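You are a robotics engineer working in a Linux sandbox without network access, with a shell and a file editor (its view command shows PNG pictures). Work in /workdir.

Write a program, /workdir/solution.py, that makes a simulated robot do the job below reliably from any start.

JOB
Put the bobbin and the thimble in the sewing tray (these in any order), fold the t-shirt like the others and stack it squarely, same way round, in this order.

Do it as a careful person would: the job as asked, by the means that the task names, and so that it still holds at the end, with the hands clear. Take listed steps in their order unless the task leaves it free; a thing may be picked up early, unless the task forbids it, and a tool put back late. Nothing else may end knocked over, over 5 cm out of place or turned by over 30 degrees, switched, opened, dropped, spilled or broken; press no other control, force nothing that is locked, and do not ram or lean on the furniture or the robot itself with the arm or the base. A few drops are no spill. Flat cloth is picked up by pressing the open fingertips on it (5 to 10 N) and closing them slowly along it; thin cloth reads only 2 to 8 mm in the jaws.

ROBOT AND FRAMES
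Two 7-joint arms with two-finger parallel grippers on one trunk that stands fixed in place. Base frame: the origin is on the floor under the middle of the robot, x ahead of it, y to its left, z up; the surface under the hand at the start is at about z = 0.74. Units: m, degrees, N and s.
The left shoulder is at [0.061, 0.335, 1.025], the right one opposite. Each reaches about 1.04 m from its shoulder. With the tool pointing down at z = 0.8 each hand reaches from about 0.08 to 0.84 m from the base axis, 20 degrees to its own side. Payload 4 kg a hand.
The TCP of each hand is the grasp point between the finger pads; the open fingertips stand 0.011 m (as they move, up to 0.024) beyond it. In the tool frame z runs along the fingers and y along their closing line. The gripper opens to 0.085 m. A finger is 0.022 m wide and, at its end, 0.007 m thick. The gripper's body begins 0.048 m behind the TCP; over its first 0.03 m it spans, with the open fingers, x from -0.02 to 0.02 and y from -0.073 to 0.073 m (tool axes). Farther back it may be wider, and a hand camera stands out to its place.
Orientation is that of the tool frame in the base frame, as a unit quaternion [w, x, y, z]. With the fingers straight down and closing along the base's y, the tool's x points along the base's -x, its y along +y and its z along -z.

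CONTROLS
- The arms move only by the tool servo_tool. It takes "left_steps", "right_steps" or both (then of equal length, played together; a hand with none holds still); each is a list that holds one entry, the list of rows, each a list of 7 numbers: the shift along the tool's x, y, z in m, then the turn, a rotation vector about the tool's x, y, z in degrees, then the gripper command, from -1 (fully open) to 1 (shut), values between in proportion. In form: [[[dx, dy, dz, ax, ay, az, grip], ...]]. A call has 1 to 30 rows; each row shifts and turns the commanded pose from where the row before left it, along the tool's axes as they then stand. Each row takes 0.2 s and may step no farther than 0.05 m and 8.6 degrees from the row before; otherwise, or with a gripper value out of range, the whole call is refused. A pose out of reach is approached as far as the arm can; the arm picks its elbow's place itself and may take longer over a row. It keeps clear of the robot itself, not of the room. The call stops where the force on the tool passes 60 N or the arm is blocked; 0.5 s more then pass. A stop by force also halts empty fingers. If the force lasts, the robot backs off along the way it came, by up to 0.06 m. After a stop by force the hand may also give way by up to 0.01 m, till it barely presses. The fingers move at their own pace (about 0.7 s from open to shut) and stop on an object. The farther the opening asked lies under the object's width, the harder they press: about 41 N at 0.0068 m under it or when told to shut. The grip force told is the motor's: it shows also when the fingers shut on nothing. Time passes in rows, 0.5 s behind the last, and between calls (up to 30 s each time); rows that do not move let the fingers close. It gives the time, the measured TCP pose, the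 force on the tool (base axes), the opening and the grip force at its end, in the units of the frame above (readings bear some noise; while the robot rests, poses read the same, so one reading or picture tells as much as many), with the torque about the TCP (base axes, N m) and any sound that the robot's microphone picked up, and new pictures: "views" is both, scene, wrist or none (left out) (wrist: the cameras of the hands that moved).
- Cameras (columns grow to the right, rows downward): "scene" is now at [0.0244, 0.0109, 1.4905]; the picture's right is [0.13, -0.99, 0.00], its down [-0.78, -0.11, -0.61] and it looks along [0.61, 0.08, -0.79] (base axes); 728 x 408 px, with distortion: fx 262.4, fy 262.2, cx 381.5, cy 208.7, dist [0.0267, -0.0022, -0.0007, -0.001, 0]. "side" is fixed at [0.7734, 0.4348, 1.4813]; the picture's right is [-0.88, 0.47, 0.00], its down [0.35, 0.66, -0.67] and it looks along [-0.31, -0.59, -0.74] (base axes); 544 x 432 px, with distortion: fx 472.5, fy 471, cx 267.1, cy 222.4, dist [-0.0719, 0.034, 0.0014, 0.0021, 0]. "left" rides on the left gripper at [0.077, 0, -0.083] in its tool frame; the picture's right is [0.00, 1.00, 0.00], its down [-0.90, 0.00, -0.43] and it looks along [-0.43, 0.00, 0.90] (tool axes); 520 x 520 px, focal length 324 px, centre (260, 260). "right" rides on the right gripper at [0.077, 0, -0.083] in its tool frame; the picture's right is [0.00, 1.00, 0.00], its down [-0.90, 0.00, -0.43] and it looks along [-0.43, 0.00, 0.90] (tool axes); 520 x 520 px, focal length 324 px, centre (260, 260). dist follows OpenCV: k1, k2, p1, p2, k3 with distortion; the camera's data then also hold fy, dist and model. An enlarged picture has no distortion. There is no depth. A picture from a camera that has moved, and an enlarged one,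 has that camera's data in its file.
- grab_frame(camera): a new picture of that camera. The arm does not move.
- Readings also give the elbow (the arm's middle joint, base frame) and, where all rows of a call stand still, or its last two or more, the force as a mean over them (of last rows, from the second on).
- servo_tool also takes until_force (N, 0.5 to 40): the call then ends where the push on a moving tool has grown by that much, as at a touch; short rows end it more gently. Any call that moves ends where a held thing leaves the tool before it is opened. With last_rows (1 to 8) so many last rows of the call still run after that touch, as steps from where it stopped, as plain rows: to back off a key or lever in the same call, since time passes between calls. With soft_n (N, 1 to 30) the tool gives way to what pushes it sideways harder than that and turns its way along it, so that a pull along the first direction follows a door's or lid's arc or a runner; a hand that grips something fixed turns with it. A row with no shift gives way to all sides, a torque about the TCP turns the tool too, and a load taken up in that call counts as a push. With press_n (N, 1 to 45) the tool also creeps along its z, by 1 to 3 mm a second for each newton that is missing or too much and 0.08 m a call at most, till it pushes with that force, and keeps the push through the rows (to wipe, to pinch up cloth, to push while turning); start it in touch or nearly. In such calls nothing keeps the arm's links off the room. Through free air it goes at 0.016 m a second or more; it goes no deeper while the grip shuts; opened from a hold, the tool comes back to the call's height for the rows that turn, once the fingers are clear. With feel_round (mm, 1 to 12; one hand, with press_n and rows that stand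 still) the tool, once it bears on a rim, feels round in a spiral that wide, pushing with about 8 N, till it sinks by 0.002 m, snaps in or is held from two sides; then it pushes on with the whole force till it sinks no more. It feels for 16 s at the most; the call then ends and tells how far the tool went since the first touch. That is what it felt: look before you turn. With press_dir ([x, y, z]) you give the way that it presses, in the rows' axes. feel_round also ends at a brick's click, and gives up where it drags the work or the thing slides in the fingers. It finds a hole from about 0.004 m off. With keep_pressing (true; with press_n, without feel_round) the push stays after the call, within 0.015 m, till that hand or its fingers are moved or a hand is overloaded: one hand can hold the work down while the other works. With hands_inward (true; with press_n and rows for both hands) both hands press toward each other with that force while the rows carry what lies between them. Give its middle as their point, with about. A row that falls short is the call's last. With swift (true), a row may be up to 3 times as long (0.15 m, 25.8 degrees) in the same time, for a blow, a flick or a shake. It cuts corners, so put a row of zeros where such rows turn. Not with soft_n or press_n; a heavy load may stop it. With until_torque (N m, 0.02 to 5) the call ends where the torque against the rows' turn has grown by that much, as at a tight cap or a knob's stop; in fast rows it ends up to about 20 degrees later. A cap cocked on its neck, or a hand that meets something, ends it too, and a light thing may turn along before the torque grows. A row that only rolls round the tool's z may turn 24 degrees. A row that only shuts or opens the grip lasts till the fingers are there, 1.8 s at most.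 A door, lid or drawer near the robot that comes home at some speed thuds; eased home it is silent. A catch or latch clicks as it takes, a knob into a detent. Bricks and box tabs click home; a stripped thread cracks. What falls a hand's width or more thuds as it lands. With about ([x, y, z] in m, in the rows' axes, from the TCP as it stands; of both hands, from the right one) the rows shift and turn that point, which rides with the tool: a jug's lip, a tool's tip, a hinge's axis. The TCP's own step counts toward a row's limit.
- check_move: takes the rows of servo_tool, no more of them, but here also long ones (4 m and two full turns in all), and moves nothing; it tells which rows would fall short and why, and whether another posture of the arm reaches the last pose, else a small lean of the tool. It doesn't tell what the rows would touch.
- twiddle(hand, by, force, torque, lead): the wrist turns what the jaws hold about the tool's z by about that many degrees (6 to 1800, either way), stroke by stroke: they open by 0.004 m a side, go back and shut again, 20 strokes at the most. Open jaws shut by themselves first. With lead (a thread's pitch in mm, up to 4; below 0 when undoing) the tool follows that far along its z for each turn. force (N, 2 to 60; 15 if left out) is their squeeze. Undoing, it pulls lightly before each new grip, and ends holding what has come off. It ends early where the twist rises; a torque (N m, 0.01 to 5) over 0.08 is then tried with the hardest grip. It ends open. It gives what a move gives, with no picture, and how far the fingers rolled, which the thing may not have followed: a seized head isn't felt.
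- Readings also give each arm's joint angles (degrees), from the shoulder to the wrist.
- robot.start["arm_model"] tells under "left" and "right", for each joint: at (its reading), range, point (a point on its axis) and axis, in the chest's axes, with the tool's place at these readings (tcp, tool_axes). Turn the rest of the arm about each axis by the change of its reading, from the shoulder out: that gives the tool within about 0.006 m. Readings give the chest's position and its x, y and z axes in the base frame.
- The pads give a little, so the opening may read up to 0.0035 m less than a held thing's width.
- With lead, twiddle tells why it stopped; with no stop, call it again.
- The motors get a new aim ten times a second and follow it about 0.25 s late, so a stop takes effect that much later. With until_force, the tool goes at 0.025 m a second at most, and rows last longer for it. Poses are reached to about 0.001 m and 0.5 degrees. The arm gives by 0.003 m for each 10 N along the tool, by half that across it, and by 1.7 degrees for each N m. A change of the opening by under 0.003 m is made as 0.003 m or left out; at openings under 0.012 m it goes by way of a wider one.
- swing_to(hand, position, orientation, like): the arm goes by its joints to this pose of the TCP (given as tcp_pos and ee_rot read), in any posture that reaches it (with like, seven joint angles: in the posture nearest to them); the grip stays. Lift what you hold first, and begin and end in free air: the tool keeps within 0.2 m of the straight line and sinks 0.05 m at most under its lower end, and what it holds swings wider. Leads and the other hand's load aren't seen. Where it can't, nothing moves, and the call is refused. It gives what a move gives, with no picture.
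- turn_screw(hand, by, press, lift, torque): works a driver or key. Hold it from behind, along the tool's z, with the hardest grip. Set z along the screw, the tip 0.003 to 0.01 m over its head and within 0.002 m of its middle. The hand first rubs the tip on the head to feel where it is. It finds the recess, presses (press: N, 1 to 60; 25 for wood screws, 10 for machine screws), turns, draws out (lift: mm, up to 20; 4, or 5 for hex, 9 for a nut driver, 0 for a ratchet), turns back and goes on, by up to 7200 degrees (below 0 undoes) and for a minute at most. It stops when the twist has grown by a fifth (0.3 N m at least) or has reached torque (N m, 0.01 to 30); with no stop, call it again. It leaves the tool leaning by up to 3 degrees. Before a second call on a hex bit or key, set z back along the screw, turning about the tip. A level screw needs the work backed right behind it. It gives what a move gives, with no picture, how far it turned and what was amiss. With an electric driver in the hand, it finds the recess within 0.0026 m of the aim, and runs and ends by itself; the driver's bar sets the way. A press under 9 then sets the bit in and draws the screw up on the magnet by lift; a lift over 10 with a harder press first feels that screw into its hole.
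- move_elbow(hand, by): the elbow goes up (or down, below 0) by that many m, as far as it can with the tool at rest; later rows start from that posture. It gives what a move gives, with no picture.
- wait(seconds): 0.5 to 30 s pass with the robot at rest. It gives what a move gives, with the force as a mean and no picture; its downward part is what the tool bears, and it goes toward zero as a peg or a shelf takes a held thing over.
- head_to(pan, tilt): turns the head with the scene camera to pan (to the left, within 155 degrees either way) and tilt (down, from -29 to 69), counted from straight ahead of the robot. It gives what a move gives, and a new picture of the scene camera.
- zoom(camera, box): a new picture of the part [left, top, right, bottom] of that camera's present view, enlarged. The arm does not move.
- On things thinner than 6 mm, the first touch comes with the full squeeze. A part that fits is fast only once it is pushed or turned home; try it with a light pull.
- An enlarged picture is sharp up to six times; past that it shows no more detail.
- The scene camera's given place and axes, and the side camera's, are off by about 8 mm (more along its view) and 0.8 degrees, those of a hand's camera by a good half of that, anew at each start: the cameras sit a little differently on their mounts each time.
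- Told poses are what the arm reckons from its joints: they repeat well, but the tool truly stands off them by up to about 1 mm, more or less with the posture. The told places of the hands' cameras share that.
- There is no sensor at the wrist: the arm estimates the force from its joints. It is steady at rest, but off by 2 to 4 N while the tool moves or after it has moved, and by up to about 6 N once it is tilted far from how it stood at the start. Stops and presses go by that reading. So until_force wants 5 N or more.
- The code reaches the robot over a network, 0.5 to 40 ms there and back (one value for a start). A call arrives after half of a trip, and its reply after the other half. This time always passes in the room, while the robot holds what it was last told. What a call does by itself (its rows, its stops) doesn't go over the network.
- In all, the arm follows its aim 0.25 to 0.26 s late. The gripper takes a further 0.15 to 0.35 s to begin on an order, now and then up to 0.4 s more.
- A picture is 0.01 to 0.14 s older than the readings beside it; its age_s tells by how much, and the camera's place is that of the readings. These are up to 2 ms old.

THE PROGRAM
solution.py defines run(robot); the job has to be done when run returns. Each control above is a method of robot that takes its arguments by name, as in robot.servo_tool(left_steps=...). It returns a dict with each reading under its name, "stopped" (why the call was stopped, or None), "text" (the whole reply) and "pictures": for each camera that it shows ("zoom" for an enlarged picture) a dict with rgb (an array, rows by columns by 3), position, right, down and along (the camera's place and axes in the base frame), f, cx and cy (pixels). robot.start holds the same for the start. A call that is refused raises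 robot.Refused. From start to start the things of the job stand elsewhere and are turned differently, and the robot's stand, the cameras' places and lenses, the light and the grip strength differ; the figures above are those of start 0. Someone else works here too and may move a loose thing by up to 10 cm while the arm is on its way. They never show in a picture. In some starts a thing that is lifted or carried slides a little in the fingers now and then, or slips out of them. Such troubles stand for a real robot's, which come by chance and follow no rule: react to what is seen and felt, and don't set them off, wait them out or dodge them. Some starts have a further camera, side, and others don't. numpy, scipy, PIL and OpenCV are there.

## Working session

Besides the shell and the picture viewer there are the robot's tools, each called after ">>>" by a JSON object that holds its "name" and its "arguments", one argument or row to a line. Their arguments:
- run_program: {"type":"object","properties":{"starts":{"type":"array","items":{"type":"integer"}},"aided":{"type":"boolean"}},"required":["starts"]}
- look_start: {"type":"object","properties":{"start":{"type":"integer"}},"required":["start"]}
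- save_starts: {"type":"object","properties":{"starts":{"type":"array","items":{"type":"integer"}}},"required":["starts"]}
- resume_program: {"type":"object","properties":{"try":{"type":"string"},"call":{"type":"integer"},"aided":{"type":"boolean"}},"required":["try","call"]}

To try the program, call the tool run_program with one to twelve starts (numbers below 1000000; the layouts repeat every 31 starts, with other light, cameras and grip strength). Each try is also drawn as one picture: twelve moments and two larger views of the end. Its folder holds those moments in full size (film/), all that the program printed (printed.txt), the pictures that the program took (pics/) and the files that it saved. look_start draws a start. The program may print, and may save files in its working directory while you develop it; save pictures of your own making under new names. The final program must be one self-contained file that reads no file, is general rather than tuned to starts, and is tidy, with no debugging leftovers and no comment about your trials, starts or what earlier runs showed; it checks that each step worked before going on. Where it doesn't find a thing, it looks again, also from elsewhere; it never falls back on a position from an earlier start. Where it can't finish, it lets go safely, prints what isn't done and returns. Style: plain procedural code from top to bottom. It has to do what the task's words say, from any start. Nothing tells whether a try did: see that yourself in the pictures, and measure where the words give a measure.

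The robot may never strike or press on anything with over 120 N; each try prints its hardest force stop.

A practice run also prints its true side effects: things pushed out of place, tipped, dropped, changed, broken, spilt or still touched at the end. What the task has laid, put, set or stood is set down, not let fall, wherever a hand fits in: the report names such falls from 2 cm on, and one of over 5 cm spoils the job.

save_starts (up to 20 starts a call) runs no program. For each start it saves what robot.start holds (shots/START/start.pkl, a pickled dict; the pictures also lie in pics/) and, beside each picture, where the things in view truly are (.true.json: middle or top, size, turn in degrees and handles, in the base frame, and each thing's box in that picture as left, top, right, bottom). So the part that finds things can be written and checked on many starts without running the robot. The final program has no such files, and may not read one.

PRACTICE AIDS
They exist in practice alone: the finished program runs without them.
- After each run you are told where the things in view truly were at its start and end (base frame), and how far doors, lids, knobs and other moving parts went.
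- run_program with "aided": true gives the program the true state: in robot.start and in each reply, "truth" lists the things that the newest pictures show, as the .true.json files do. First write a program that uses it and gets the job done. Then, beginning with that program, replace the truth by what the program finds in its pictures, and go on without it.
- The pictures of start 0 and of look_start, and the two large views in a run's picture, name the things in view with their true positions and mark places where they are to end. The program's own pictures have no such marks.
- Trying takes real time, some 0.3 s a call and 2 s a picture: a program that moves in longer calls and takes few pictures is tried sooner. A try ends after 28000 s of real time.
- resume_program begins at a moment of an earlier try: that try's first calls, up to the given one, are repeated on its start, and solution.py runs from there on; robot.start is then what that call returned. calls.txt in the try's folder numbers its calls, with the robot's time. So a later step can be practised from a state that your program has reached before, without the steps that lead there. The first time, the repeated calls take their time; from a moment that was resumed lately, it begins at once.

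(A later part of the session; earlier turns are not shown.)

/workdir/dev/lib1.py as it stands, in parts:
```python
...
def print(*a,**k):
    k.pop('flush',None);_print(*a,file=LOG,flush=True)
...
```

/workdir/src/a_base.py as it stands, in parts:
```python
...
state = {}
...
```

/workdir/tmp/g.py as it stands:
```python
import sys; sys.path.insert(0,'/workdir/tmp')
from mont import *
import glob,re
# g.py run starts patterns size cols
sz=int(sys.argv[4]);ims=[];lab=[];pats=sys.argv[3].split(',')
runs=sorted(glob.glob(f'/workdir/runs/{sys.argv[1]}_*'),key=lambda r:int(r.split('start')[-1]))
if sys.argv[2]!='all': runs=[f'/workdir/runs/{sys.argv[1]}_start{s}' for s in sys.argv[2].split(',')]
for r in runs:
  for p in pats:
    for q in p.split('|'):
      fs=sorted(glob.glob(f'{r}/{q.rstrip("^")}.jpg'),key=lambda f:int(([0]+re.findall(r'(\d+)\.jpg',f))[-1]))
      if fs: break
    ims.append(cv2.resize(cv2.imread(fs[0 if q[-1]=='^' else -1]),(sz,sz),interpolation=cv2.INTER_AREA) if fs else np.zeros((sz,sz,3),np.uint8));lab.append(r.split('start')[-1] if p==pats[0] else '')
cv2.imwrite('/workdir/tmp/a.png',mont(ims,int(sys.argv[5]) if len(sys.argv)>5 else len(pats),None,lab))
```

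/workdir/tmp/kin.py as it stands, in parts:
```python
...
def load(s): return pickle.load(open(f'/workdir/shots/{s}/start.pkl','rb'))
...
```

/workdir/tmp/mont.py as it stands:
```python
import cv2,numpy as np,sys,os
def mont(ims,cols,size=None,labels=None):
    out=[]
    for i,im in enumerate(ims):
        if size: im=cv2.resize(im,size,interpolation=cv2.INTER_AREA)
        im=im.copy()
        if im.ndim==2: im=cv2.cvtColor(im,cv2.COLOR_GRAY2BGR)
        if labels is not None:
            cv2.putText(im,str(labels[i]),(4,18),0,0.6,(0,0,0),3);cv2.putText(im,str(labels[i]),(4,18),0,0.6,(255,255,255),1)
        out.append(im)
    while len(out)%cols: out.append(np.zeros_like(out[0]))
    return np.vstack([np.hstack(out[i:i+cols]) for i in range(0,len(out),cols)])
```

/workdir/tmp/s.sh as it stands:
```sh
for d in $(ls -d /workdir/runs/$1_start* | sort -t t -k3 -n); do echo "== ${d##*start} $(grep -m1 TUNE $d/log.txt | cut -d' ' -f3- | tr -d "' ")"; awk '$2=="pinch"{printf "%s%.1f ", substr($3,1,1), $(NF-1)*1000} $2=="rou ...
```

>>> {"name": "run_program", "arguments": {
  "starts": [0,1,4,6,7,8,9,5,13,15,16,17]
}}

```text
start 0: the program ran to its end; ended at 541 s after 225 calls; force stops 0; side effects: none; picture: runs/043_start0/film.png
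truly, at the start (base frame, m): bobbin middle [0.543, -0.034, 0.759], turned -164.0 degrees; tee tray top [0.632, 0.14, 0.744], turned 0.0 degrees; thimble middle [0.504, 0.032, 0.751], turned 64.0 degrees; baby t-shirt middle [0.728, -0.117, 0.763], its own corners (two of the hem, then the upper outer ends) [[0.775, -0.174, 0.775], [0.625, -0.151, 0.742], [0.73, -0.02, 0.741], [0.797, -0.16, 0.767]], the middle of its top edge [0.786, -0.173, 0.742], 25% lying open; reel divider middle [0.517, 0.29, 0.771], turned 0.0 degrees; end cheek middle [0.555, 0.275, 0.771], turned 0.0 degrees; reel divider middle [0.593, 0.29, 0.771], turned 0.0 degrees; sewing tray middle [0.632, 0.14, 0.754], turned 0.0 degrees; reel divider middle [0.631, 0.29, 0.771], turned 0.0 degrees; upright holder middle [0.612, 0.29, 0.747], turned 0.0 degrees; end cheek middle [0.669, 0.275, 0.771], turned 0.0 degrees; reel divider middle [0.707, 0.29, 0.771], turned 0.0 degrees
truly, at the end (base frame, m): bobbin middle [0.605, 0.14, 0.763], turned -119.0 degrees; tee tray top [0.632, 0.14, 0.744], turned 0.0 degrees; thimble middle [0.659, 0.139, 0.755], turned 95.0 degrees; baby t-shirt middle [0.706, -0.325, 0.793], its own corners (two of the hem, then the upper outer ends) [[0.744, -0.263, 0.782], [0.769, -0.376, 0.785], [0.721, -0.335, 0.801], [0.715, -0.372, 0.794]], the middle of its top edge [0.803, -0.318, 0.788], 28% lying open; guide bar middle [0.486, 0.475, 0.764], turned -180.0 degrees; rod knob middle [0.518, 0.475, 0.759], turned -180.0 degrees; rod holder middle [0.517, 0.475, 0.752], turned -90.0 degrees; reel rod middle [0.55, 0.478, 0.764], turned -180.0 degrees; reel divider middle [0.517, 0.29, 0.771], turned 0.0 degrees; end cheek middle [0.555, 0.275, 0.771], turned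 0.0 degrees; reel divider middle [0.593, 0.29, 0.771], turned 0.0 degrees; reel divider middle [0.631, 0.29, 0.771], turned 0.0 degrees; upright holder middle [0.612, 0.29, 0.747], turned 0.0 degrees; dispenser board middle [0.681, 0.475, 0.75], turned -90.0 degrees; end cheek middle [0.669, 0.275, 0.771], turned 0.0 degrees; folded baby t-shirt middle [0.737, -0.322, 0.77], turned -83.0 degrees

start 1: the program ran to its end; ended at 523 s after 192 calls; force stops 0; side effects: none; picture: runs/043_start1/film.png
truly, at the start (base frame, m): bobbin middle [0.41, -0.063, 0.759], turned 29.0 degrees; tee tray top [0.532, 0.14, 0.744], turned 0.0 degrees; thimble middle [0.453, -0.006, 0.751], turned -49.0 degrees; baby t-shirt middle [0.579, -0.047, 0.763], its own corners (two of the hem, then the upper outer ends) [[0.636, -0.095, 0.775], [0.484, -0.1, 0.742], [0.563, 0.049, 0.741], [0.655, -0.077, 0.767]], the middle of its top edge [0.647, -0.091, 0.742], 25% lying open; folded baby t-shirt middle [0.507, -0.346, 0.77], turned -66.0 degrees; folded baby t-shirt middle [0.513, -0.334, 0.75], turned -69.0 degrees; sewing tray middle [0.532, 0.14, 0.754], turned 0.0 degrees; end cheek middle [0.455, 0.275, 0.771], turned 0.0 degrees; reel divider middle [0.417, 0.29, 0.771], turned 0.0 degrees; reel divider middle [0.493, 0.29, 0.771], turned 0.0 degrees; reel divider middle [0.531, 0.29, 0.771], turned 0.0 degrees; end cheek middle [0.569, 0.275, 0.771], turned 0.0 degrees; upright holder middle [0.512, 0.29, 0.747], turned 0.0 degrees; reel divider middle [0.607, 0.29, 0.771], turned 0.0 degrees
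truly, at the end (base frame, m): bobbin middle [0.508, 0.14, 0.763], turned 88.0 degrees; tee tray top [0.532, 0.14, 0.744], turned 0.0 degrees; thimble middle [0.562, 0.139, 0.755], turned -4.0 degrees; baby t-shirt middle [0.484, -0.352, 0.793], its own corners (two of the hem, then the upper outer ends) [[0.544, -0.283, 0.788], [0.576, -0.372, 0.787], [0.502, -0.341, 0.799], [0.485, -0.372, 0.784]], the middle of its top edge [0.572, -0.316, 0.782], 30% lying open; guide bar middle [0.385, 0.475, 0.764], turned -180.0 degrees; rod knob middle [0.417, 0.475, 0.759], turned -180.0 degrees; reel rod middle [0.449, 0.478, 0.764], turned -180.0 degrees; folded baby t-shirt middle [0.508, -0.346, 0.77], turned -66.0 degrees; rod holder middle [0.417, 0.475, 0.752], turned -90.0 degrees; folded baby t-shirt middle [0.513, -0.334, 0.75], turned -69.0 degrees; reel divider middle [0.417, 0.29, 0.771], turned 0.0 degrees; end cheek middle [0.455, 0.275, 0.771], turned 0.0 degrees; reel divider middle [0.493, 0.29, 0.771], turned 0.0 degrees; reel divider middle [0.531, 0.29, 0.771], turned 0.0 degrees; dispenser board middle [0.581, 0.475, 0.75], turned -90.0 degrees; upright holder middle [0.512, 0.29, 0.747], turned 0.0 degrees

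start 4: the program ran to its end; ended at 510 s after 198 calls; force stops 0; side effects: none; picture: runs/043_start4/film.png
truly, at the start (base frame, m): bobbin middle [0.612, -0.089, 0.759], turned -114.0 degrees; tee tray top [0.632, 0.09, 0.744], turned 0.0 degrees; thimble middle [0.523, 0.012, 0.751], turned -98.0 degrees; baby t-shirt middle [0.703, -0.172, 0.763], its own corners (two of the hem, then the upper outer ends) [[0.744, -0.234, 0.775], [0.597, -0.196, 0.742], [0.714, -0.076, 0.741], [0.767, -0.222, 0.767]], the middle of its top edge [0.755, -0.234, 0.742], 25% lying open; reel divider middle [0.517, 0.24, 0.771], turned 0.0 degrees; end cheek middle [0.555, 0.225, 0.771], turned 0.0 degrees; reel divider middle [0.593, 0.24, 0.771], turned 0.0 degrees; reel divider middle [0.631, 0.24, 0.771], turned 0.0 degrees; upright holder middle [0.612, 0.24, 0.747], turned 0.0 degrees; end cheek middle [0.669, 0.225, 0.771], turned 0.0 degrees; sewing tray middle [0.632, 0.09, 0.754], turned 0.0 degrees; folded baby t-shirt middle [0.609, -0.388, 0.77], turned -112.0 degrees; reel divider middle [0.707, 0.24, 0.771], turned 0.0 degrees; folded baby t-shirt middle [0.617, -0.392, 0.75], turned -114.0 degrees; guide bar middle [0.486, 0.425, 0.764], turned -180.0 degrees; rod knob middle [0.517, 0.425, 0.759], turned -180.0 degrees
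truly, at the end (base frame, m): bobbin middle [0.605, 0.091, 0.763], turned -144.0 degrees; tee tray top [0.632, 0.09, 0.744], turned 0.0 degrees; thimble middle [0.659, 0.09, 0.755], turned -69.0 degrees; baby t-shirt middle [0.582, -0.376, 0.792], its own corners (two of the hem, then the upper outer ends) [[0.678, -0.368, 0.786], [0.641, -0.45, 0.787], [0.584, -0.332, 0.8], [0.565, -0.388, 0.785]], the middle of its top edge [0.662, -0.423, 0.782], 28% lying open; guide bar middle [0.486, 0.425, 0.764], turned -180.0 degrees; rod knob middle [0.517, 0.425, 0.759], turned -180.0 degrees; reel rod middle [0.55, 0.428, 0.764], turned -180.0 degrees; rod holder middle [0.517, 0.425, 0.752], turned -90.0 degrees; folded baby t-shirt middle [0.609, -0.388, 0.77], turned -112.0 degrees; reel divider middle [0.517, 0.24, 0.771], turned 0.0 degrees; folded baby t-shirt middle [0.617, -0.392, 0.75], turned -114.0 degrees; end cheek middle [0.555, 0.225, 0.771], turned 0.0 degrees; reel divider middle [0.593, 0.24, 0.771], turned 0.0 degrees; dispenser board middle [0.681, 0.425, 0.75], turned -90.0 degrees; reel divider middle [0.631, 0.24, 0.771], turned 0.0 degrees; upright holder middle [0.612, 0.24, 0.747], turned 0.0 degrees

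start 6: the program ran to its end; ended at 496 s after 194 calls; force stops 0; side effects: none; picture: runs/043_start6/film.png
truly, at the start (base frame, m): bobbin middle [0.608, -0.175, 0.759], turned -174.0 degrees; tee tray top [0.632, 0.04, 0.744], turned 0.0 degrees; thimble middle [0.417, -0.244, 0.751], turned 21.0 degrees; baby t-shirt middle [0.715, -0.252, 0.763], its own corners (two of the hem, then the upper outer ends) [[0.765, -0.307, 0.775], [0.614, -0.292, 0.742], [0.711, -0.155, 0.741], [0.786, -0.292, 0.767]], the middle of its top edge [0.776, -0.305, 0.742], 25% lying open; sewing tray middle [0.632, 0.04, 0.754], turned 0.0 degrees; end cheek middle [0.555, 0.175, 0.771], turned 0.0 degrees; reel divider middle [0.517, 0.19, 0.771], turned 0.0 degrees; reel divider middle [0.593, 0.19, 0.771], turned 0.0 degrees; reel divider middle [0.631, 0.19, 0.771], turned 0.0 degrees; end cheek middle [0.669, 0.175, 0.771], turned 0.0 degrees; upright holder middle [0.612, 0.19, 0.747], turned 0.0 degrees; reel divider middle [0.707, 0.19, 0.771], turned 0.0 degrees; folded baby t-shirt middle [0.78, -0.457, 0.77], turned -76.0 degrees
truly, at the end (base frame, m): bobbin middle [0.605, 0.04, 0.763], turned 156.0 degrees; tee tray top [0.632, 0.04, 0.744], turned 0.0 degrees; thimble middle [0.657, 0.039, 0.755], turned 79.0 degrees; baby t-shirt middle [0.76, -0.466, 0.794], its own corners (two of the hem, then the upper outer ends) [[0.815, -0.428, 0.788], [0.841, -0.497, 0.785], [0.745, -0.439, 0.803], [0.779, -0.466, 0.785]], the middle of its top edge [0.853, -0.461, 0.782], 28% lying open; guide bar middle [0.486, 0.375, 0.764], turned -180.0 degrees; rod knob middle [0.518, 0.375, 0.759], turned -180.0 degrees; reel rod middle [0.55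, 0.378, 0.764], turned -180.0 degrees; rod holder middle [0.517, 0.375, 0.752], turned -90.0 degrees; reel divider middle [0.517, 0.19, 0.771], turned 0.0 degrees; end cheek middle [0.555, 0.175, 0.771], turned 0.0 degrees; dispenser board middle [0.681, 0.375, 0.75], turned -90.0 degrees; reel divider middle [0.593, 0.19, 0.771], turned 0.0 degrees

start 7: the program ran to its end; ended at 541 s after 210 calls; force stops 0; side effects: none; picture: runs/043_start7/film.png
truly, at the start (base frame, m): bobbin middle [0.435, -0.226, 0.759], turned 47.0 degrees; tee tray top [0.582, 0.09, 0.744], turned 0.0 degrees; thimble middle [0.41, -0.076, 0.751], turned -172.0 degrees; baby t-shirt middle [0.593, -0.136, 0.763], its own corners (two of the hem, then the upper outer ends) [[0.627, -0.202, 0.775], [0.485, -0.148, 0.742], [0.614, -0.041, 0.741], [0.652, -0.193, 0.767]], the middle of its top edge [0.638, -0.203, 0.742], 25% lying open; reel divider middle [0.467, 0.24, 0.771], turned 0.0 degrees; end cheek middle [0.505, 0.225, 0.771], turned 0.0 degrees; folded baby t-shirt middle [0.556, -0.402, 0.77], turned -75.0 degrees; reel divider middle [0.543, 0.24, 0.771], turned 0.0 degrees; sewing tray middle [0.582, 0.09, 0.754], turned 0.0 degrees; reel divider middle [0.581, 0.24, 0.771], turned 0.0 degrees; folded baby t-shirt middle [0.564, -0.391, 0.75], turned -77.0 degrees; upright holder middle [0.562, 0.24, 0.747], turned 0.0 degrees; end cheek middle [0.619, 0.225, 0.771], turned 0.0 degrees; reel divider middle [0.657, 0.24, 0.771], turned 0.0 degrees; guide bar middle [0.436, 0.425, 0.764], turned -180.0 degrees; rod knob middle [0.468, 0.425, 0.759], turned -180.0 degrees
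truly, at the end (base frame, m): bobbin middle [0.557, 0.091, 0.763], turned -13.0 degrees; tee tray top [0.582, 0.09, 0.744], turned 0.0 degrees; thimble middle [0.609, 0.091, 0.755], turned -137.0 degrees; baby t-shirt middle [0.537, -0.402, 0.793], its own corners (two of the hem, then the upper outer ends) [[0.587, -0.339, 0.783], [0.608, -0.444, 0.787], [0.522, -0.388, 0.798], [0.54, -0.418, 0.79]], the middle of its top edge [0.631, -0.39, 0.782], 28% lying open; guide bar middle [0.436, 0.425, 0.764], turned -180.0 degrees; rod knob middle [0.468, 0.425, 0.759], turned -180.0 degrees; reel rod middle [0.5, 0.428, 0.764], turned -180.0 degrees; rod holder middle [0.467, 0.425, 0.752], turned -90.0 degrees; folded baby t-shirt middle [0.556, -0.402, 0.77], turned -75.0 degrees; folded baby t-shirt middle [0.564, -0.391, 0.75], turned -77.0 degrees; reel divider middle [0.467, 0.24, 0.771], turned 0.0 degrees; end cheek middle [0.505, 0.225, 0.771], turned 0.0 degrees; reel divider middle [0.543, 0.24, 0.771], turned 0.0 degrees; dispenser board middle [0.631, 0.425, 0.75], turned -90.0 degrees; reel divider middle [0.581, 0.24, 0.771], turned 0.0 degrees; upright holder middle [0.562, 0.24, 0.747], turned 0.0 degrees

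start 8: the program ran to its end; ended at 455 s after 181 calls; force stops 0; side effects: none; picture: runs/043_start8/film.png
truly, at the start (base frame, m): bobbin middle [0.555, -0.222, 0.759], turned -71.0 degrees; tee tray top [0.682, 0.04, 0.744], turned 0.0 degrees; thimble middle [0.674, -0.127, 0.751], turned -154.0 degrees; baby t-shirt middle [0.751, -0.216, 0.763], its own corners (two of the hem, then the upper outer ends) [[0.813, -0.256, 0.775], [0.663, -0.28, 0.742], [0.722, -0.123, 0.741], [0.83, -0.236, 0.767]], the middle of its top edge [0.823, -0.251, 0.742], 25% lying open; reel divider middle [0.567, 0.19, 0.771], turned 0.0 degrees; end cheek middle [0.605, 0.175, 0.771], turned 0.0 degrees; reel divider middle [0.643, 0.19, 0.771], turned 0.0 degrees; sewing tray middle [0.682, 0.04, 0.754], turned 0.0 degrees; reel divider middle [0.681, 0.19, 0.771], turned 0.0 degrees; upright holder middle [0.662, 0.19, 0.747], turned 0.0 degrees; folded baby t-shirt middle [0.698, -0.453, 0.77], turned -92.0 degrees; end cheek middle [0.719, 0.175, 0.771], turned 0.0 degrees
truly, at the end (base frame, m): bobbin middle [0.659, 0.039, 0.763], turned -87.0 degrees; tee tray top [0.682, 0.04, 0.744], turned 0.0 degrees; thimble middle [0.712, 0.039, 0.755], turned -169.0 degrees; baby t-shirt middle [0.677, -0.45, 0.793], its own corners (two of the hem, then the upper outer ends) [[0.757, -0.386, 0.782], [0.743, -0.528, 0.785], [0.668, -0.41, 0.799], [0.694, -0.469, 0.786]], the middle of its top edge [0.772, -0.465, 0.782], 30% lying open; guide bar middle [0.536, 0.375, 0.764], turned -180.0 degrees; rod knob middle [0.567, 0.375, 0.759], turned -180.0 degrees; reel rod middle [0.6, 0.378, 0.764], turned -180.0 degrees; rod holder middle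 [0.567, 0.375, 0.752], turned -90.0 degrees; reel divider middle [0.567, 0.19, 0.771], turned 0.0 degrees; folded baby t-shirt middle [0.698, -0.453, 0.77], turned -92.0 degrees; folded baby t-shirt middle [0.706, -0.452, 0.75], turned -94.0 degrees; end cheek middle [0.605, 0.175, 0.771], turned 0.0 degrees

start 9: the program ran to its end; ended at 560 s after 214 calls; force stops 0; side effects: none; picture: runs/043_start9/film.png
truly, at the start (base frame, m): bobbin middle [0.456, 0.015, 0.759], turned -32.0 degrees; tee tray top [0.582, 0.14, 0.744], turned 0.0 degrees; thimble middle [0.544, -0.222, 0.751], turned -56.0 degrees; baby t-shirt middle [0.693, -0.075, 0.763], its own corners (two of the hem, then the upper outer ends) [[0.737, -0.134, 0.775], [0.589, -0.104, 0.742], [0.699, 0.022, 0.741], [0.76, -0.121, 0.767]], the middle of its top edge [0.749, -0.133, 0.742], 25% lying open; folded baby t-shirt middle [0.617, -0.396, 0.77], turned -88.0 degrees; folded baby t-shirt middle [0.625, -0.393, 0.75], turned -91.0 degrees; sewing tray middle [0.582, 0.14, 0.754], turned 0.0 degrees; reel divider middle [0.467, 0.29, 0.771], turned 0.0 degrees; end cheek middle [0.505, 0.275, 0.771], turned 0.0 degrees; reel divider middle [0.543, 0.29, 0.771], turned 0.0 degrees; reel divider middle [0.581, 0.29, 0.771], turned 0.0 degrees; upright holder middle [0.562, 0.29, 0.747], turned 0.0 degrees; end cheek middle [0.619, 0.275, 0.771], turned 0.0 degrees; reel divider middle [0.657, 0.29, 0.771], turned 0.0 degrees
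truly, at the end (base frame, m): bobbin middle [0.557, 0.139, 0.763], turned 13.0 degrees; tee tray top [0.582, 0.14, 0.744], turned 0.0 degrees; thimble middle [0.608, 0.14, 0.755], turned -71.0 degrees; baby t-shirt middle [0.602, -0.398, 0.793], its own corners (two of the hem, then the upper outer ends) [[0.686, -0.37, 0.784], [0.68, -0.436, 0.79], [0.608, -0.399, 0.796], [0.61, -0.428, 0.789]], the middle of its top edge [0.692, -0.406, 0.782], 27% lying open; guide bar middle [0.435, 0.475, 0.764], turned -180.0 degrees; rod knob middle [0.467, 0.475, 0.759], turned -180.0 degrees; reel rod middle [0.499, 0.478, 0.764], turned -180.0 degrees; rod holder middle [0.467, 0.475, 0.752], turned -90.0 degrees; reel divider middle [0.467, 0.29, 0.771], turned 0.0 degrees; end cheek middle [0.505, 0.275, 0.771], turned 0.0 degrees; folded baby t-shirt middle [0.617, -0.396, 0.77], turned -88.0 degrees; reel divider middle [0.543, 0.29, 0.771], turned 0.0 degrees; folded baby t-shirt middle [0.625, -0.393, 0.75], turned -91.0 degrees; reel divider middle [0.581, 0.29, 0.771], turned 0.0 degrees; upright holder middle [0.562, 0.29, 0.747], turned 0.0 degrees; dispenser board middle [0.631, 0.475, 0.75], turned -90.0 degrees

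start 5: the program ran to its end; ended at 559 s after 228 calls; force stops 0; side effects: none; picture: runs/043_start5/film.png
truly, at the start (base frame, m): bobbin middle [0.388, -0.159, 0.759], turned -26.0 degrees; tee tray top [0.482, 0.09, 0.744], turned 0.0 degrees; thimble middle [0.386, -0.308, 0.751], turned -72.0 degrees; baby t-shirt middle [0.574, -0.179, 0.763], its own corners (two of the hem, then the upper outer ends) [[0.645, -0.2, 0.775], [0.508, -0.265, 0.742], [0.521, -0.097, 0.741], [0.656, -0.176, 0.767]], the middle of its top edge [0.654, -0.192, 0.742], 25% lying open; sewing tray middle [0.482, 0.09, 0.754], turned 0.0 degrees; folded baby t-shirt middle [0.601, -0.376, 0.77], turned -87.0 degrees; reel divider middle [0.443, 0.24, 0.771], turned 0.0 degrees; end cheek middle [0.405, 0.225, 0.771], turned 0.0 degrees; reel divider middle [0.481, 0.24, 0.771], turned 0.0 degrees; end cheek middle [0.519, 0.225, 0.771], turned 0.0 degrees; reel divider middle [0.367, 0.24, 0.771], turned 0.0 degrees; folded baby t-shirt middle [0.611, -0.371, 0.75], turned -89.0 degrees; reel divider middle [0.557, 0.24, 0.771], turned 0.0 degrees; upright holder middle [0.462, 0.24, 0.747], turned 0.0 degrees
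truly, at the end (base frame, m): bobbin middle [0.457, 0.092, 0.763], turned -57.0 degrees; tee tray top [0.482, 0.09, 0.744], turned 0.0 degrees; thimble middle [0.509, 0.09, 0.755], turned -15.0 degrees; baby t-shirt middle [0.573, -0.375, 0.792], its own corners (two of the hem, then the upper outer ends) [[0.642, -0.303, 0.79], [0.651, -0.425, 0.785], [0.593, -0.372, 0.798], [0.576, -0.406, 0.792]], the middle of its top edge [0.673, -0.369, 0.782], 29% lying open; reel rod middle [0.4, 0.428, 0.764], turned -180.0 degrees; guide bar middle [0.336, 0.425, 0.764], turned -180.0 degrees; rod knob middle [0.368, 0.425, 0.759], turned -180.0 degrees; rod holder middle [0.367, 0.425, 0.752], turned -90.0 degrees; dispenser board middle [0.531, 0.425, 0.75], turned -90.0 degrees; reel divider middle [0.367, 0.24, 0.771], turned 0.0 degrees; reel divider middle [0.443, 0.24, 0.771], turned 0.0 degrees; end cheek middle [0.405, 0.225, 0.771], turned 0.0 degrees; reel divider middle [0.481, 0.24, 0.771], turned 0.0 degrees; folded baby t-shirt middle [0.602, -0.376, 0.77], turned -87.0 degrees; upright holder middle [0.462, 0.24, 0.747], turned 0.0 degrees; end cheek middle [0.519, 0.225, 0.771], turned 0.0 degrees

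start 13: the program ran to its end; ended at 536 s after 189 calls; force stops 0; side effects: none; picture: runs/043_start13/film.png
truly, at the start (base frame, m): bobbin middle [0.259, -0.183, 0.759], turned 163.0 degrees; tee tray top [0.296, 0.017, 0.744], turned 178.0 degrees; thimble middle [0.34, -0.127, 0.751], turned -50.0 degrees; baby t-shirt middle [0.516, -0.136, 0.763], its own corners (two of the hem, then the upper outer ends) [[0.565, -0.192, 0.775], [0.414, -0.173, 0.742], [0.515, -0.038, 0.741], [0.587, -0.177, 0.767]], the middle of its top edge [0.576, -0.19, 0.742], 25% lying open; folded baby t-shirt middle [0.48, -0.372, 0.77], turned -73.0 degrees; folded baby t-shirt middle [0.487, -0.36, 0.75], turned -75.0 degrees; reel divider middle [0.507, 0.29, 0.771], turned 0.0 degrees; end cheek middle [0.469, 0.275, 0.771], turned 0.0 degrees; reel divider middle [0.431, 0.29, 0.771], turned 0.0 degrees; sewing tray middle [0.296, 0.017, 0.754], turned 178.0 degrees; reel divider middle [0.393, 0.29, 0.771], turned 0.0 degrees; upright holder middle [0.412, 0.29, 0.747], turned 0.0 degrees; end cheek middle [0.355, 0.275, 0.771], turned 0.0 degrees
truly, at the end (base frame, m): bobbin middle [0.272, 0.019, 0.763], turned 117.0 degrees; tee tray top [0.296, 0.017, 0.744], turned 178.0 degrees; thimble middle [0.325, 0.016, 0.755], turned -82.0 degrees; baby t-shirt middle [0.467, -0.37, 0.794], its own corners (two of the hem, then the upper outer ends) [[0.524, -0.301, 0.784], [0.546, -0.386, 0.787], [0.45, -0.341, 0.799], [0.476, -0.391, 0.79]], the middle of its top edge [0.548, -0.351, 0.782], 28% lying open; folded baby t-shirt middle [0.48, -0.372, 0.77], turned -73.0 degrees; reel rod middle [0.35, 0.478, 0.764], turned -180.0 degrees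; rod knob middle [0.318, 0.475, 0.759], turned -180.0 degrees; guide bar middle [0.286, 0.475, 0.764], turned -180.0 degrees; folded baby t-shirt middle [0.487, -0.36, 0.75], turned -75.0 degrees; rod holder middle [0.317, 0.475, 0.752], turned -90.0 degrees; dispenser board middle [0.481, 0.475, 0.75], turned -90.0 degrees; reel divider middle [0.393, 0.29, 0.771], turned 0.0 degrees; reel divider middle [0.431, 0.29, 0.771], turned 0.0 degrees; end cheek middle [0.355, 0.275, 0.771], turned 0.0 degrees; reel divider middle [0.317, 0.29, 0.771], turned 0.0 degrees; end cheek middle [0.469, 0.275, 0.771], turned 0.0 degrees

start 15: the program ran to its end; ended at 512 s after 205 calls; force stops 0; side effects: none; picture: runs/043_start15/film.png
truly, at the start (base frame, m): bobbin middle [0.532, -0.147, 0.759], turned 87.0 degrees; tee tray top [0.493, 0.007, 0.744], turned 69.0 degrees; thimble middle [0.569, -0.195, 0.751], turned 176.0 degrees; baby t-shirt middle [0.654, -0.212, 0.763], its own corners (two of the hem, then the upper outer ends) [[0.703, -0.268, 0.775], [0.552, -0.25, 0.742], [0.651, -0.115, 0.741], [0.724, -0.253, 0.767]], the middle of its top edge [0.714, -0.266, 0.742], 25% lying open; sewing tray middle [0.493, 0.007, 0.754], turned 69.0 degrees; reel divider middle [0.517, 0.19, 0.771], turned 0.0 degrees; end cheek middle [0.555, 0.175, 0.771], turned 0.0 degrees; reel divider middle [0.593, 0.19, 0.771], turned 0.0 degrees; reel divider middle [0.631, 0.19, 0.771], turned 0.0 degrees; upright holder middle [0.612, 0.19, 0.747], turned 0.0 degrees; end cheek middle [0.669, 0.175, 0.771], turned 0.0 degrees; reel divider middle [0.707, 0.19, 0.771], turned 0.0 degrees
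truly, at the end (base frame, m): bobbin middle [0.484, -0.017, 0.763], turned 155.0 degrees; tee tray top [0.493, 0.007, 0.744], turned 69.0 degrees; thimble middle [0.502, 0.03, 0.755], turned 109.0 degrees; baby t-shirt middle [0.746, -0.47, 0.794], its own corners (two of the hem, then the upper outer ends) [[0.808, -0.447, 0.783], [0.82, -0.512, 0.782], [0.738, -0.431, 0.792], [0.744, -0.507, 0.789]], the middle of its top edge [0.837, -0.469, 0.792], 27% lying open; guide bar middle [0.486, 0.375, 0.764], turned -180.0 degrees; rod knob middle [0.517, 0.375, 0.759], turned -180.0 degrees; reel rod middle [0.55, 0.378, 0.764], turned -180.0 degrees; rod holder middle [0.517, 0.375, 0.752], turned -90.0 degrees; reel divider middle [0.517, 0.19, 0.771], turned 0.0 degrees; end cheek middle [0.555, 0.175, 0.771], turned 0.0 degrees; dispenser board middle [0.681, 0.375, 0.75], turned -90.0 degrees; reel divider middle [0.593, 0.19, 0.771], turned 0.0 degrees

start 16: the program ran to its end; ended at 453 s after 191 calls; force stops 0; side effects: none; picture: runs/043_start16/film.png
truly, at the start (base frame, m): bobbin middle [0.514, -0.158, 0.759], turned -38.0 degrees; tee tray top [0.582, -0.01, 0.744], turned 0.0 degrees; thimble middle [0.401, -0.143, 0.751], turned -120.0 degrees; baby t-shirt middle [0.677, -0.275, 0.763], its own corners (two of the hem, then the upper outer ends) [[0.743, -0.309, 0.775], [0.596, -0.347, 0.742], [0.64, -0.185, 0.741], [0.758, -0.288, 0.767]], the middle of its top edge [0.752, -0.304, 0.742], 25% lying open; reel divider middle [0.543, 0.14, 0.771], turned 0.0 degrees; end cheek middle [0.505, 0.125, 0.771], turned 0.0 degrees; reel divider middle [0.581, 0.14, 0.771], turned 0.0 degrees; end cheek middle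 [0.619, 0.125, 0.771], turned 0.0 degrees; sewing tray middle [0.582, -0.01, 0.754], turned 0.0 degrees; reel divider middle [0.467, 0.14, 0.771], turned 0.0 degrees; folded baby t-shirt middle [0.544, -0.496, 0.77], turned -64.0 degrees; reel divider middle [0.657, 0.14, 0.771], turned 0.0 degrees; upright holder middle [0.562, 0.14, 0.747], turned 0.0 degrees; folded baby t-shirt middle [0.55, -0.484, 0.75], turned -67.0 degrees
truly, at the end (base frame, m): bobbin middle [0.558, -0.01, 0.763], turned -68.0 degrees; tee tray top [0.582, -0.01, 0.744], turned 0.0 degrees; thimble middle [0.609, -0.008, 0.755], turned -150.0 degrees; baby t-shirt middle [0.522, -0.504, 0.793], its own corners (two of the hem, then the upper outer ends) [[0.582, -0.433, 0.784], [0.611, -0.512, 0.785], [0.495, -0.475, 0.795], [0.523, -0.536, 0.788]], the middle of its top edge [0.609, -0.48, 0.782], 27% lying open; guide bar middle [0.436, 0.325, 0.764], turned -180.0 degrees; reel rod middle [0.5, 0.328, 0.764], turned -180.0 degrees; rod knob middle [0.468, 0.325, 0.759], turned -180.0 degrees; folded baby t-shirt middle [0.544, -0.496, 0.77], turned -64.0 degrees; rod holder middle [0.467, 0.325, 0.752], turned -90.0 degrees; folded baby t-shirt middle [0.55, -0.484, 0.75], turned -67.0 degrees; dispenser board middle [0.631, 0.325, 0.75], turned -90.0 degrees; reel divider middle [0.467, 0.14, 0.771], turned 0.0 degrees; end cheek middle [0.505, 0.125, 0.771], turned 0.0 degrees; reel divider middle [0.543, 0.14, 0.771], turned 0.0 degrees

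start 17: the program ran to its end; ended at 464 s after 196 calls; force stops 0; side effects: none; picture: runs/043_start17/film.png
truly, at the start (base frame, m): bobbin middle [0.43, 0.023, 0.759], turned -110.0 degrees; tee tray top [0.532, 0.14, 0.744], turned 0.0 degrees; thimble middle [0.346, -0.013, 0.751], turned 47.0 degrees; baby t-shirt middle [0.558, -0.14, 0.763], its own corners (two of the hem, then the upper outer ends) [[0.61, -0.192, 0.775], [0.458, -0.184, 0.742], [0.55, -0.043, 0.741], [0.631, -0.177, 0.767]], the middle of its top edge [0.621, -0.19, 0.742], 25% lying open; end cheek middle [0.455, 0.275, 0.771], turned 0.0 degrees; reel divider middle [0.417, 0.29, 0.771], turned 0.0 degrees; sewing tray middle [0.532, 0.14, 0.754], turned 0.0 degrees; reel divider middle [0.493, 0.29, 0.771], turned 0.0 degrees; folded baby t-shirt middle [0.654, -0.332, 0.77], turned -62.0 degrees; reel divider middle [0.531, 0.29, 0.771], turned 0.0 degrees; end cheek middle [0.569, 0.275, 0.771], turned 0.0 degrees; upright holder middle [0.512, 0.29, 0.747], turned 0.0 degrees; folded baby t-shirt middle [0.659, -0.321, 0.75], turned -65.0 degrees; reel divider middle [0.607, 0.29, 0.771], turned 0.0 degrees
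truly, at the end (base frame, m): bobbin middle [0.507, 0.14, 0.763], turned -80.0 degrees; tee tray top [0.532, 0.14, 0.744], turned 0.0 degrees; thimble middle [0.56, 0.139, 0.755], turned 92.0 degrees; baby t-shirt middle [0.636, -0.34, 0.792], its own corners (two of the hem, then the upper outer ends) [[0.67, -0.273, 0.783], [0.727, -0.362, 0.785], [0.622, -0.309, 0.8], [0.638, -0.363, 0.785]], the middle of its top edge [0.718, -0.293, 0.783], 30% lying open; guide bar middle [0.385, 0.475, 0.764], turned -180.0 degrees; rod knob middle [0.417, 0.475, 0.759], turned -180.0 degrees; reel rod middle [0.449, 0.478, 0.764], turned -180.0 degrees; rod holder middle [0.417, 0.475, 0.752], turned -90.0 degrees; reel divider middle [0.417, 0.29, 0.771], turned 0.0 degrees; end cheek middle [0.455, 0.275, 0.771], turned 0.0 degrees; reel divider middle [0.493, 0.29, 0.771], turned 0.0 degrees; reel divider middle [0.531, 0.29, 0.771], turned 0.0 degrees; dispenser board middle [0.581, 0.475, 0.75], turned -90.0 degrees; upright holder middle [0.512, 0.29, 0.747], turned 0.0 degrees; end cheek middle [0.569, 0.275, 0.771], turned 0.0 degrees; folded baby t-shirt middle [0.654, -0.332, 0.77], turned -62.0 degrees
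```

```bash
cd /workdir; sh tmp/s.sh 043 | sed -E 's/shots:\(left,\),tilt:4,//; s/<[0-9]+ STOP stopped in row [0-9]+ \((.)[a-z]* hand\): the held[^>]*>/<\1held>/g' | cut -c1-170; grep -hE " check | pile moved" runs/043_start*/log.txt | cut -c1-90 | paste - -; python3 tmp/g.py 043 0,1,4,6,7,8,9,5,13,15,16,17 'side-1_*,side1_*,end' 220 6
```

```text
== 0 {lb:(0.021,0.011,0.001),tw:(0,0),ftw:0}
[lay 7] l1.9 r2.2 [side 11] l3.0 r2.2 [first 12] [hem 12] [hem 7] l3.3 r2.2 [first 12] [slide 0] [stack 3] sc6.3 
-076 -077 -078 -078 -078 -078 -072] [ 11 119 124 126 182 204 14 |-058 -061 -066 -068 -069 -068 -06 ] [ 091 092 085 081 076 073 073|
== 1 {lb:(0.025,0.011,0.001),tw:(0,0),ftw:0}
[lay 3] l2.3 r2.3 [side 11] l2.3 r2.3 [first 48] [slide 0] <lheld> [hem 13] l2.7 r2.1 [stack 6] sc7.6 
-076 -075 -075 -074 -075 -074 -072] [ 118 119 122 125 181 204 141|-062 -063 -064 -064 -065 -063 -06 ] [ 088 086 087 088 085 087 084|
== 4 {lb:(0.021,0.011,0.001),tw:(57,45),ftw:0}
[lay 7] l2.0 r2.3 [side 1044] [side 2] l2.3 r2.3 [first 36] [slide 0] <rheld> [hem 24] l3.2 r3.5 [stack 4] sc7.5 
-074 -075 -074 -072 -07 -07 -069] [ 113 121 125 124 181 205 139|-06 -061 -063 -063 -062 -06 -058] [ 076 082 086 086 083 085 077|
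== 5 {lb:(0.025,0.011,0.001),tw:(0,0),ftw:50}
<rheld> <rheld> <lheld> [lay 6] l2.5 r2.5 [side 15] l2.5 r2.5 [hem 7] l2.7 r3.2 [first 26] [slide 0] [stack 5] sc6.5 
-08 -077 -078 -073 -071 -07 -066] [ 113 119 125 126 181 205 141|-065 -067 -067 -063 -06 -06 -053] [ 082 088 092 092 088 086 075|
== 6 {lb:(0.025,0.011,0.001),tw:(57,45),ftw:0}
[lay 9] l2.0 r2.3 [side 16] l2.0 r3.1 [hem 9] l3.1 r3.5 [stack 5] sc5.9 
-076 -077 -077 -076 -077 -076 -074] [ 117 119 124 125 181 204 139|-068 -07 -07 -069 -068 -066 -062] [ 071 07 081 085 083 084 082|
== 7 {lb:(0.021,0.011,0.001),tw:(25,45),ftw:0}
[lay 2] l2.4 r2.4 [side 13] l2.4 r2.4 [first 42] [slide 1] [hem 8] l3.6 r3.6 [first 1501] [slide 0] [stack 7] sc6.4 
-071 -07 -074 -072 -074 -073 -073] [ 109 118 124 129 181 204 139|-05 -057 -059 -06 -062 -064 -061] [ 08 09 098 087 084 083 079|
== 8 {lb:(0.025,0.011,0.001),tw:(25,45),ftw:0}
[lay 14] l2.0 r2.0 [side 18] l2.9 r2.4 [hem 9] l2.4 r4.4 [stack 3] sc6.4 
-082 -08 -081 -08 -078 -079 -074] [ 114 12 124 126 181 204 139|-061 -066 -072 -071 -073 -073 -07 ] [ 077 077 079 077 076 073 071|
== 9 {lb:(0.021,0.011,0.001),tw:(0,0),ftw:50}
[lay 9] l2.0 r2.4 [side 12] l2.0 r4.0 [first 13] [slide 0] <lheld> [hem 10] l2.8 r6.0 [first 13] [slide 0] [stack 4] sc7.2 
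-079 -074 -075 -072 -07 -069 -063] [ 102 117 125 127 182 204 14 |-045 -049 -053 -055 -056 -055 -053] [ 072 082 095 096 092 089 084|
== 13 {lb:(0.021,0.011,0.001),tw:(57,45),ftw:50}
[lay 4] l2.4 r2.4 [side 10] l2.4 r2.8 [first 23] [slide 0] <lheld> [hem 14] l3.6 r3.6 [stack 6] sc4.8 
-071 -074 -077 -076 -076 -075 -074] [ 11 121 126 127 181 203 137|-056 -056 -062 -063 -063 -061 -061] [ 083 086 094 091 09 089 083|
== 15 {lb:(0.025,0.011,0.001),tw:(57,45),ftw:50}
[lay 8] l2.5 r2.5 [side 27] l2.0 r2.7 [hem 8] l3.5 r4.5 [first 1031] [slide 0] [stack 5] sc5.5 
-072 -074 -076 -076 -075 -075 -074] [ 121 116 117 127 182 206 138|-067 -066 -066 -064 -063 -061 -057] [ 084 09 097 091 089 091 093|
== 16 {lb:(0.021,0.011,0.001),tw:(25,45),ftw:50}
[lay 7] l1.9 r2.6 [side 22] l2.9 r2.6 [hem 12] l2.6 r3.5 [stack 3] sc6.7 
-079 -079 -079 -078 -075 -076 -071] [ 114 12 124 127 18 204 136|-063 -065 -069 -068 -068 -067 -064] [ 079 083 087 079 078 078 076|
== 17 {lb:(0.025,0.011,0.001),tw:(25,45),ftw:50}
[lay 3] l2.3 r2.3 [side 14] l2.3 r2.1 [hem 8] l3.1 r4.4 [first 1066] [slide 0] [stack 4] sc4.7 
-075 -077 -077 -079 -081 -082 -083] [ 111 12 124 126 181 204 14 |-067 -067 -07 -069 -071 -071 -071] [ 079 091 096 091 089 088 086|
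435 pile moved [0. 0.] 0	537 check ([-0.    -0.012] -3 [0.178 0.152] [0.164 0.159])
445 pile moved [-0.    -0.001] 1	520 check ([-0.002 -0.01 ] -1 [0.174 0.165] [0.164 0.159])
466 pile moved [ 0. -0.] 1	533 check ([-0.004 -0.003] -2 [0.171 0.158] [0.164 0.158])
392 pile moved [ 0.001 -0.004] -1	507 check ([0.002 0.003] -5 [0.176 0.152] [0.168 0.172])
370 pile moved [0.001 0.   ] 0	450 check ([ 0.    -0.009] -3 [0.173 0.15 ] [0.163 0.157])
351 pile moved [0. 0.] 0	461 check ([-0.001 -0.007] 1 [0.182 0.162] [0.164 0.159])
436 pile moved [-0.  0.] 0	506 check ([ 0.    -0.012] -2 [0.177 0.155] [0.164 0.158])
434 pile moved [-0.    -0.001] 0	555 check ([-0.    -0.012] 2 [0.177 0.159] [0.163 0.157])
412 pile moved [ 0.    -0.001] 0	492 check ([ 0.006 -0.009] -1 [0.176 0.157] [0.164 0.158])
422 pile moved [0. 0.] 0	537 check ([-0.004 -0.006] -5 [0.18  0.153] [0.164 0.158])
383 pile moved [ 0. -0.] 0	452 check ([-0.001 -0.008] -2 [0.175 0.162] [0.166 0.158])
449 pile moved [0.001 0.   ] 0	556 check ([-0.    -0.006] 0 [0.169 0.152] [0.162 0.157])
```

View /workdir/tmp/a.png

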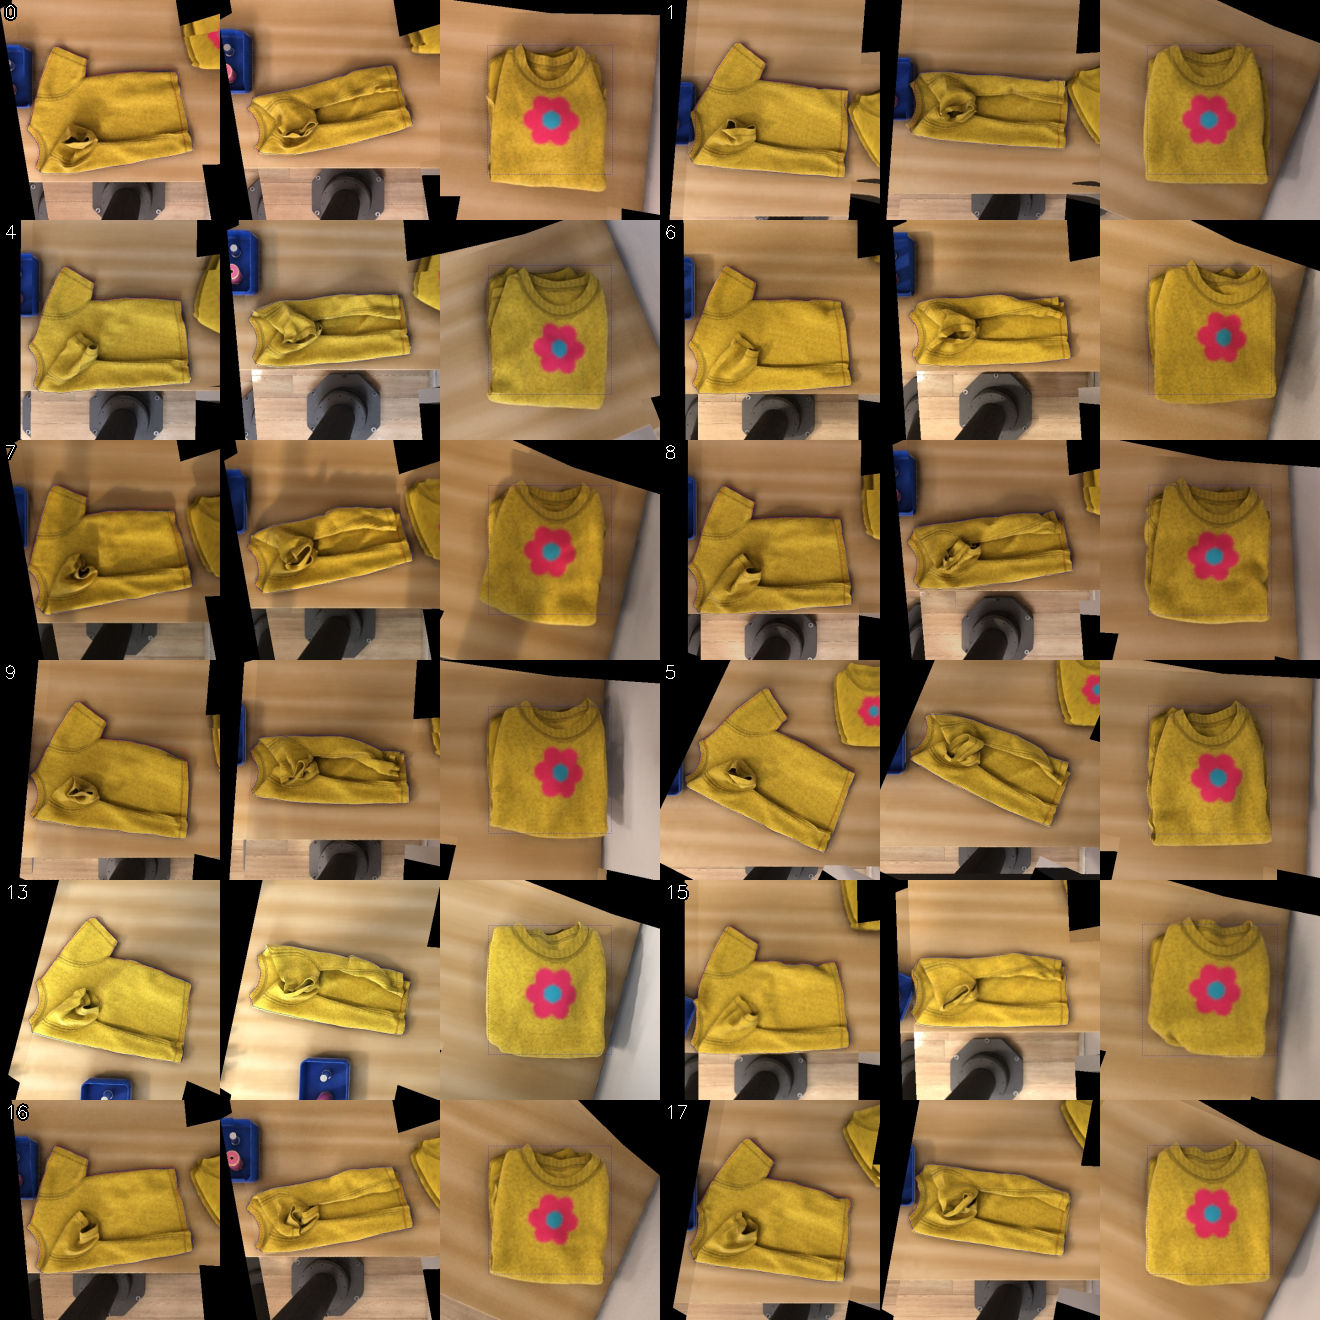

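```bash
cd /workdir; python3 - <<'E'
import json,glob,pickle,numpy as np
for s in (0,1,4,6,7,8,9,5,13,15,16,17):
    st=pickle.load(open(f'runs/043_start{s}/state.pkl','rb'))[0];c,a,size=st['pile'];T=[]
    for f in glob.glob(f'shots/{s}/pics/*.true.json'):
        j=json.load(open(f));j=j if isinstance(j,list) else j.get('things',j)
        T+=[t for t in j if t['name'].startswith('folded')]
    u=np.array([np.cos(np.radians(a)),np.sin(np.radians(a))]);v=np.array([u[1],-u[0]])
    T={tuple(t['centre']):t for t in T}
    print(s,round(a),[(round((np.array(k[:2])-c)@v,3),round((np.array(k[:2])-c)@u,3),round(t['yaw']+90-a),t['size']) for k,t in sorted(T.items(),key=lambda x:-x[0][2])])
print(list(T.values())[0])
E
grep -hE " bundle " runs/043_start*/log.txt | awk '{printf "%s/%s ", $(NF-3),$(NF-2)}'; grep -B2 -A6 "route hem" runs/043_start0/log.txt | cut -c1-150 | head -12
```

```text
0 5 []
1 22 [(np.float64(0.001), np.float64(0.002), 2, [0.163, 0.178, 0.02]), (np.float64(-0.008), np.float64(0.012), -1, [0.163, 0.178, 0.02])]
4 -23 [(np.float64(0.0), np.float64(0.004), 1, [0.163, 0.178, 0.02]), (np.float64(0.001), np.float64(0.012), -1, [0.163, 0.178, 0.02])]
6 13 [(np.float64(0.001), np.float64(0.003), 1, [0.163, 0.178, 0.02])]
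7 13 [(np.float64(0.001), np.float64(0.004), 2, [0.163, 0.178, 0.02]), (np.float64(-0.008), np.float64(0.014), 0, [0.163, 0.178, 0.02])]
8 -3 [(np.float64(0.001), np.float64(0.003), 1, [0.163, 0.178, 0.02])]
9 1 [(np.float64(-0.001), np.float64(0.004), 1, [0.163, 0.178, 0.02]), (np.float64(-0.004), np.float64(0.012), -2, [0.163, 0.178, 0.02])]
5 2 [(np.float64(0.001), np.float64(0.004), 1, [0.163, 0.178, 0.02]), (np.float64(-0.004), np.float64(0.014), -1, [0.163, 0.178, 0.02])]
13 15 [(np.float64(0.001), np.float64(0.005), 2, [0.163, 0.178, 0.02]), (np.float64(-0.008), np.float64(0.015), 0, [0.163, 0.178, 0.02])]
15 5 []
16 24 [(np.float64(0.001), np.float64(0.004), 2, [0.163, 0.178, 0.02]), (np.float64(-0.008), np.float64(0.014), -1, [0.163, 0.178, 0.02])]
17 26 [(np.float64(0.002), np.float64(0.004), 2, [0.163, 0.178, 0.02]), (np.float64(-0.006), np.float64(0.013), -1, [0.163, 0.178, 0.02])]
{'name': 'folded baby t-shirt', 'centre': [0.654, -0.332, 0.77], 'size': [0.163, 0.178, 0.02], 'yaw': -62.0, 'tilt': 0, 'foot_top_z': [0.76, 0.78]}
0.1673/0.1591 0.1692/0.1589 0.1676/0.161 0.1633/0.1516 0.1651/0.1679 0.1724/0.1672 0.1719/0.1543 0.1702/0.1664 0.1708/0.1661 0.1779/0.1554 0.1652/0.1652 0.165/0.1649 0.1627/0.1595 0.1633/0.1638 0.1658/0.1632 0.1687/0.1598 0.1585/0.1497 0.1591/0.1448 255     right (-198,27,-22) (-181,8,-7) (-173,-1,-10) (-168,-3,-1) (-167,11,-14) (-164,-3,-8) (-167,-12,-15) (-168,-9,-14) (-164,-8,-12) (-149,2,-18)
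255 goal 10.29 ([ 0.496 -0.283] 69.76) None
255 route hem 12.08 {'left': 0, 'right': 0} real 736 (283.1 283.1)
255     left (31,23,9) (13,7,1) (8,7,1) (9,17,8) (13,20,10) (14,26,-10) (19,0,-29) (17,-3,-32) (21,-0,-27) (28,11,-26)
255     right (-198,27,-22) (-181,8,-7) (-173,-1,-10) (-168,-3,-1) (-167,11,-14) (-164,-3,-8) (-167,-12,-15) (-168,-9,-14) (-164,-8,-12) (-149,2,-18)
255 tight travel 0.06085 0.012 ((right [ -6.   5.  -0. 101.   0.  73.   0.]) (left [66. 68. 13. 28. 13. 82. 86.]) (right [ 44.  41.  26.  90.  24.  39
289 refused left [-17.2   5.2   3.  101.5  -0.2  73.3   0.4] [65.693 68.021 12.994 27.598 12.931 81.599 86.146] it found no way there; nothing moved
292 refused left [24.1 36.6  7.8 64.5  6.3 77.5 43.1] [65.693 68.021 12.994 27.598 12.931 81.599 86.146] it found no way there; nothing moved
294 refused left [44.4 52.2  8.7 46.2 11.1 79.5 63.8] [65.693 68.021 12.994 27.598 12.931 81.599 86.146] it found no way there; nothing moved
--
343 strip ([ 0.562 -0.24 ] 103.2) 0.3346 0.1469 top None
343    relief [ 4. 16. 28. 42.]
```

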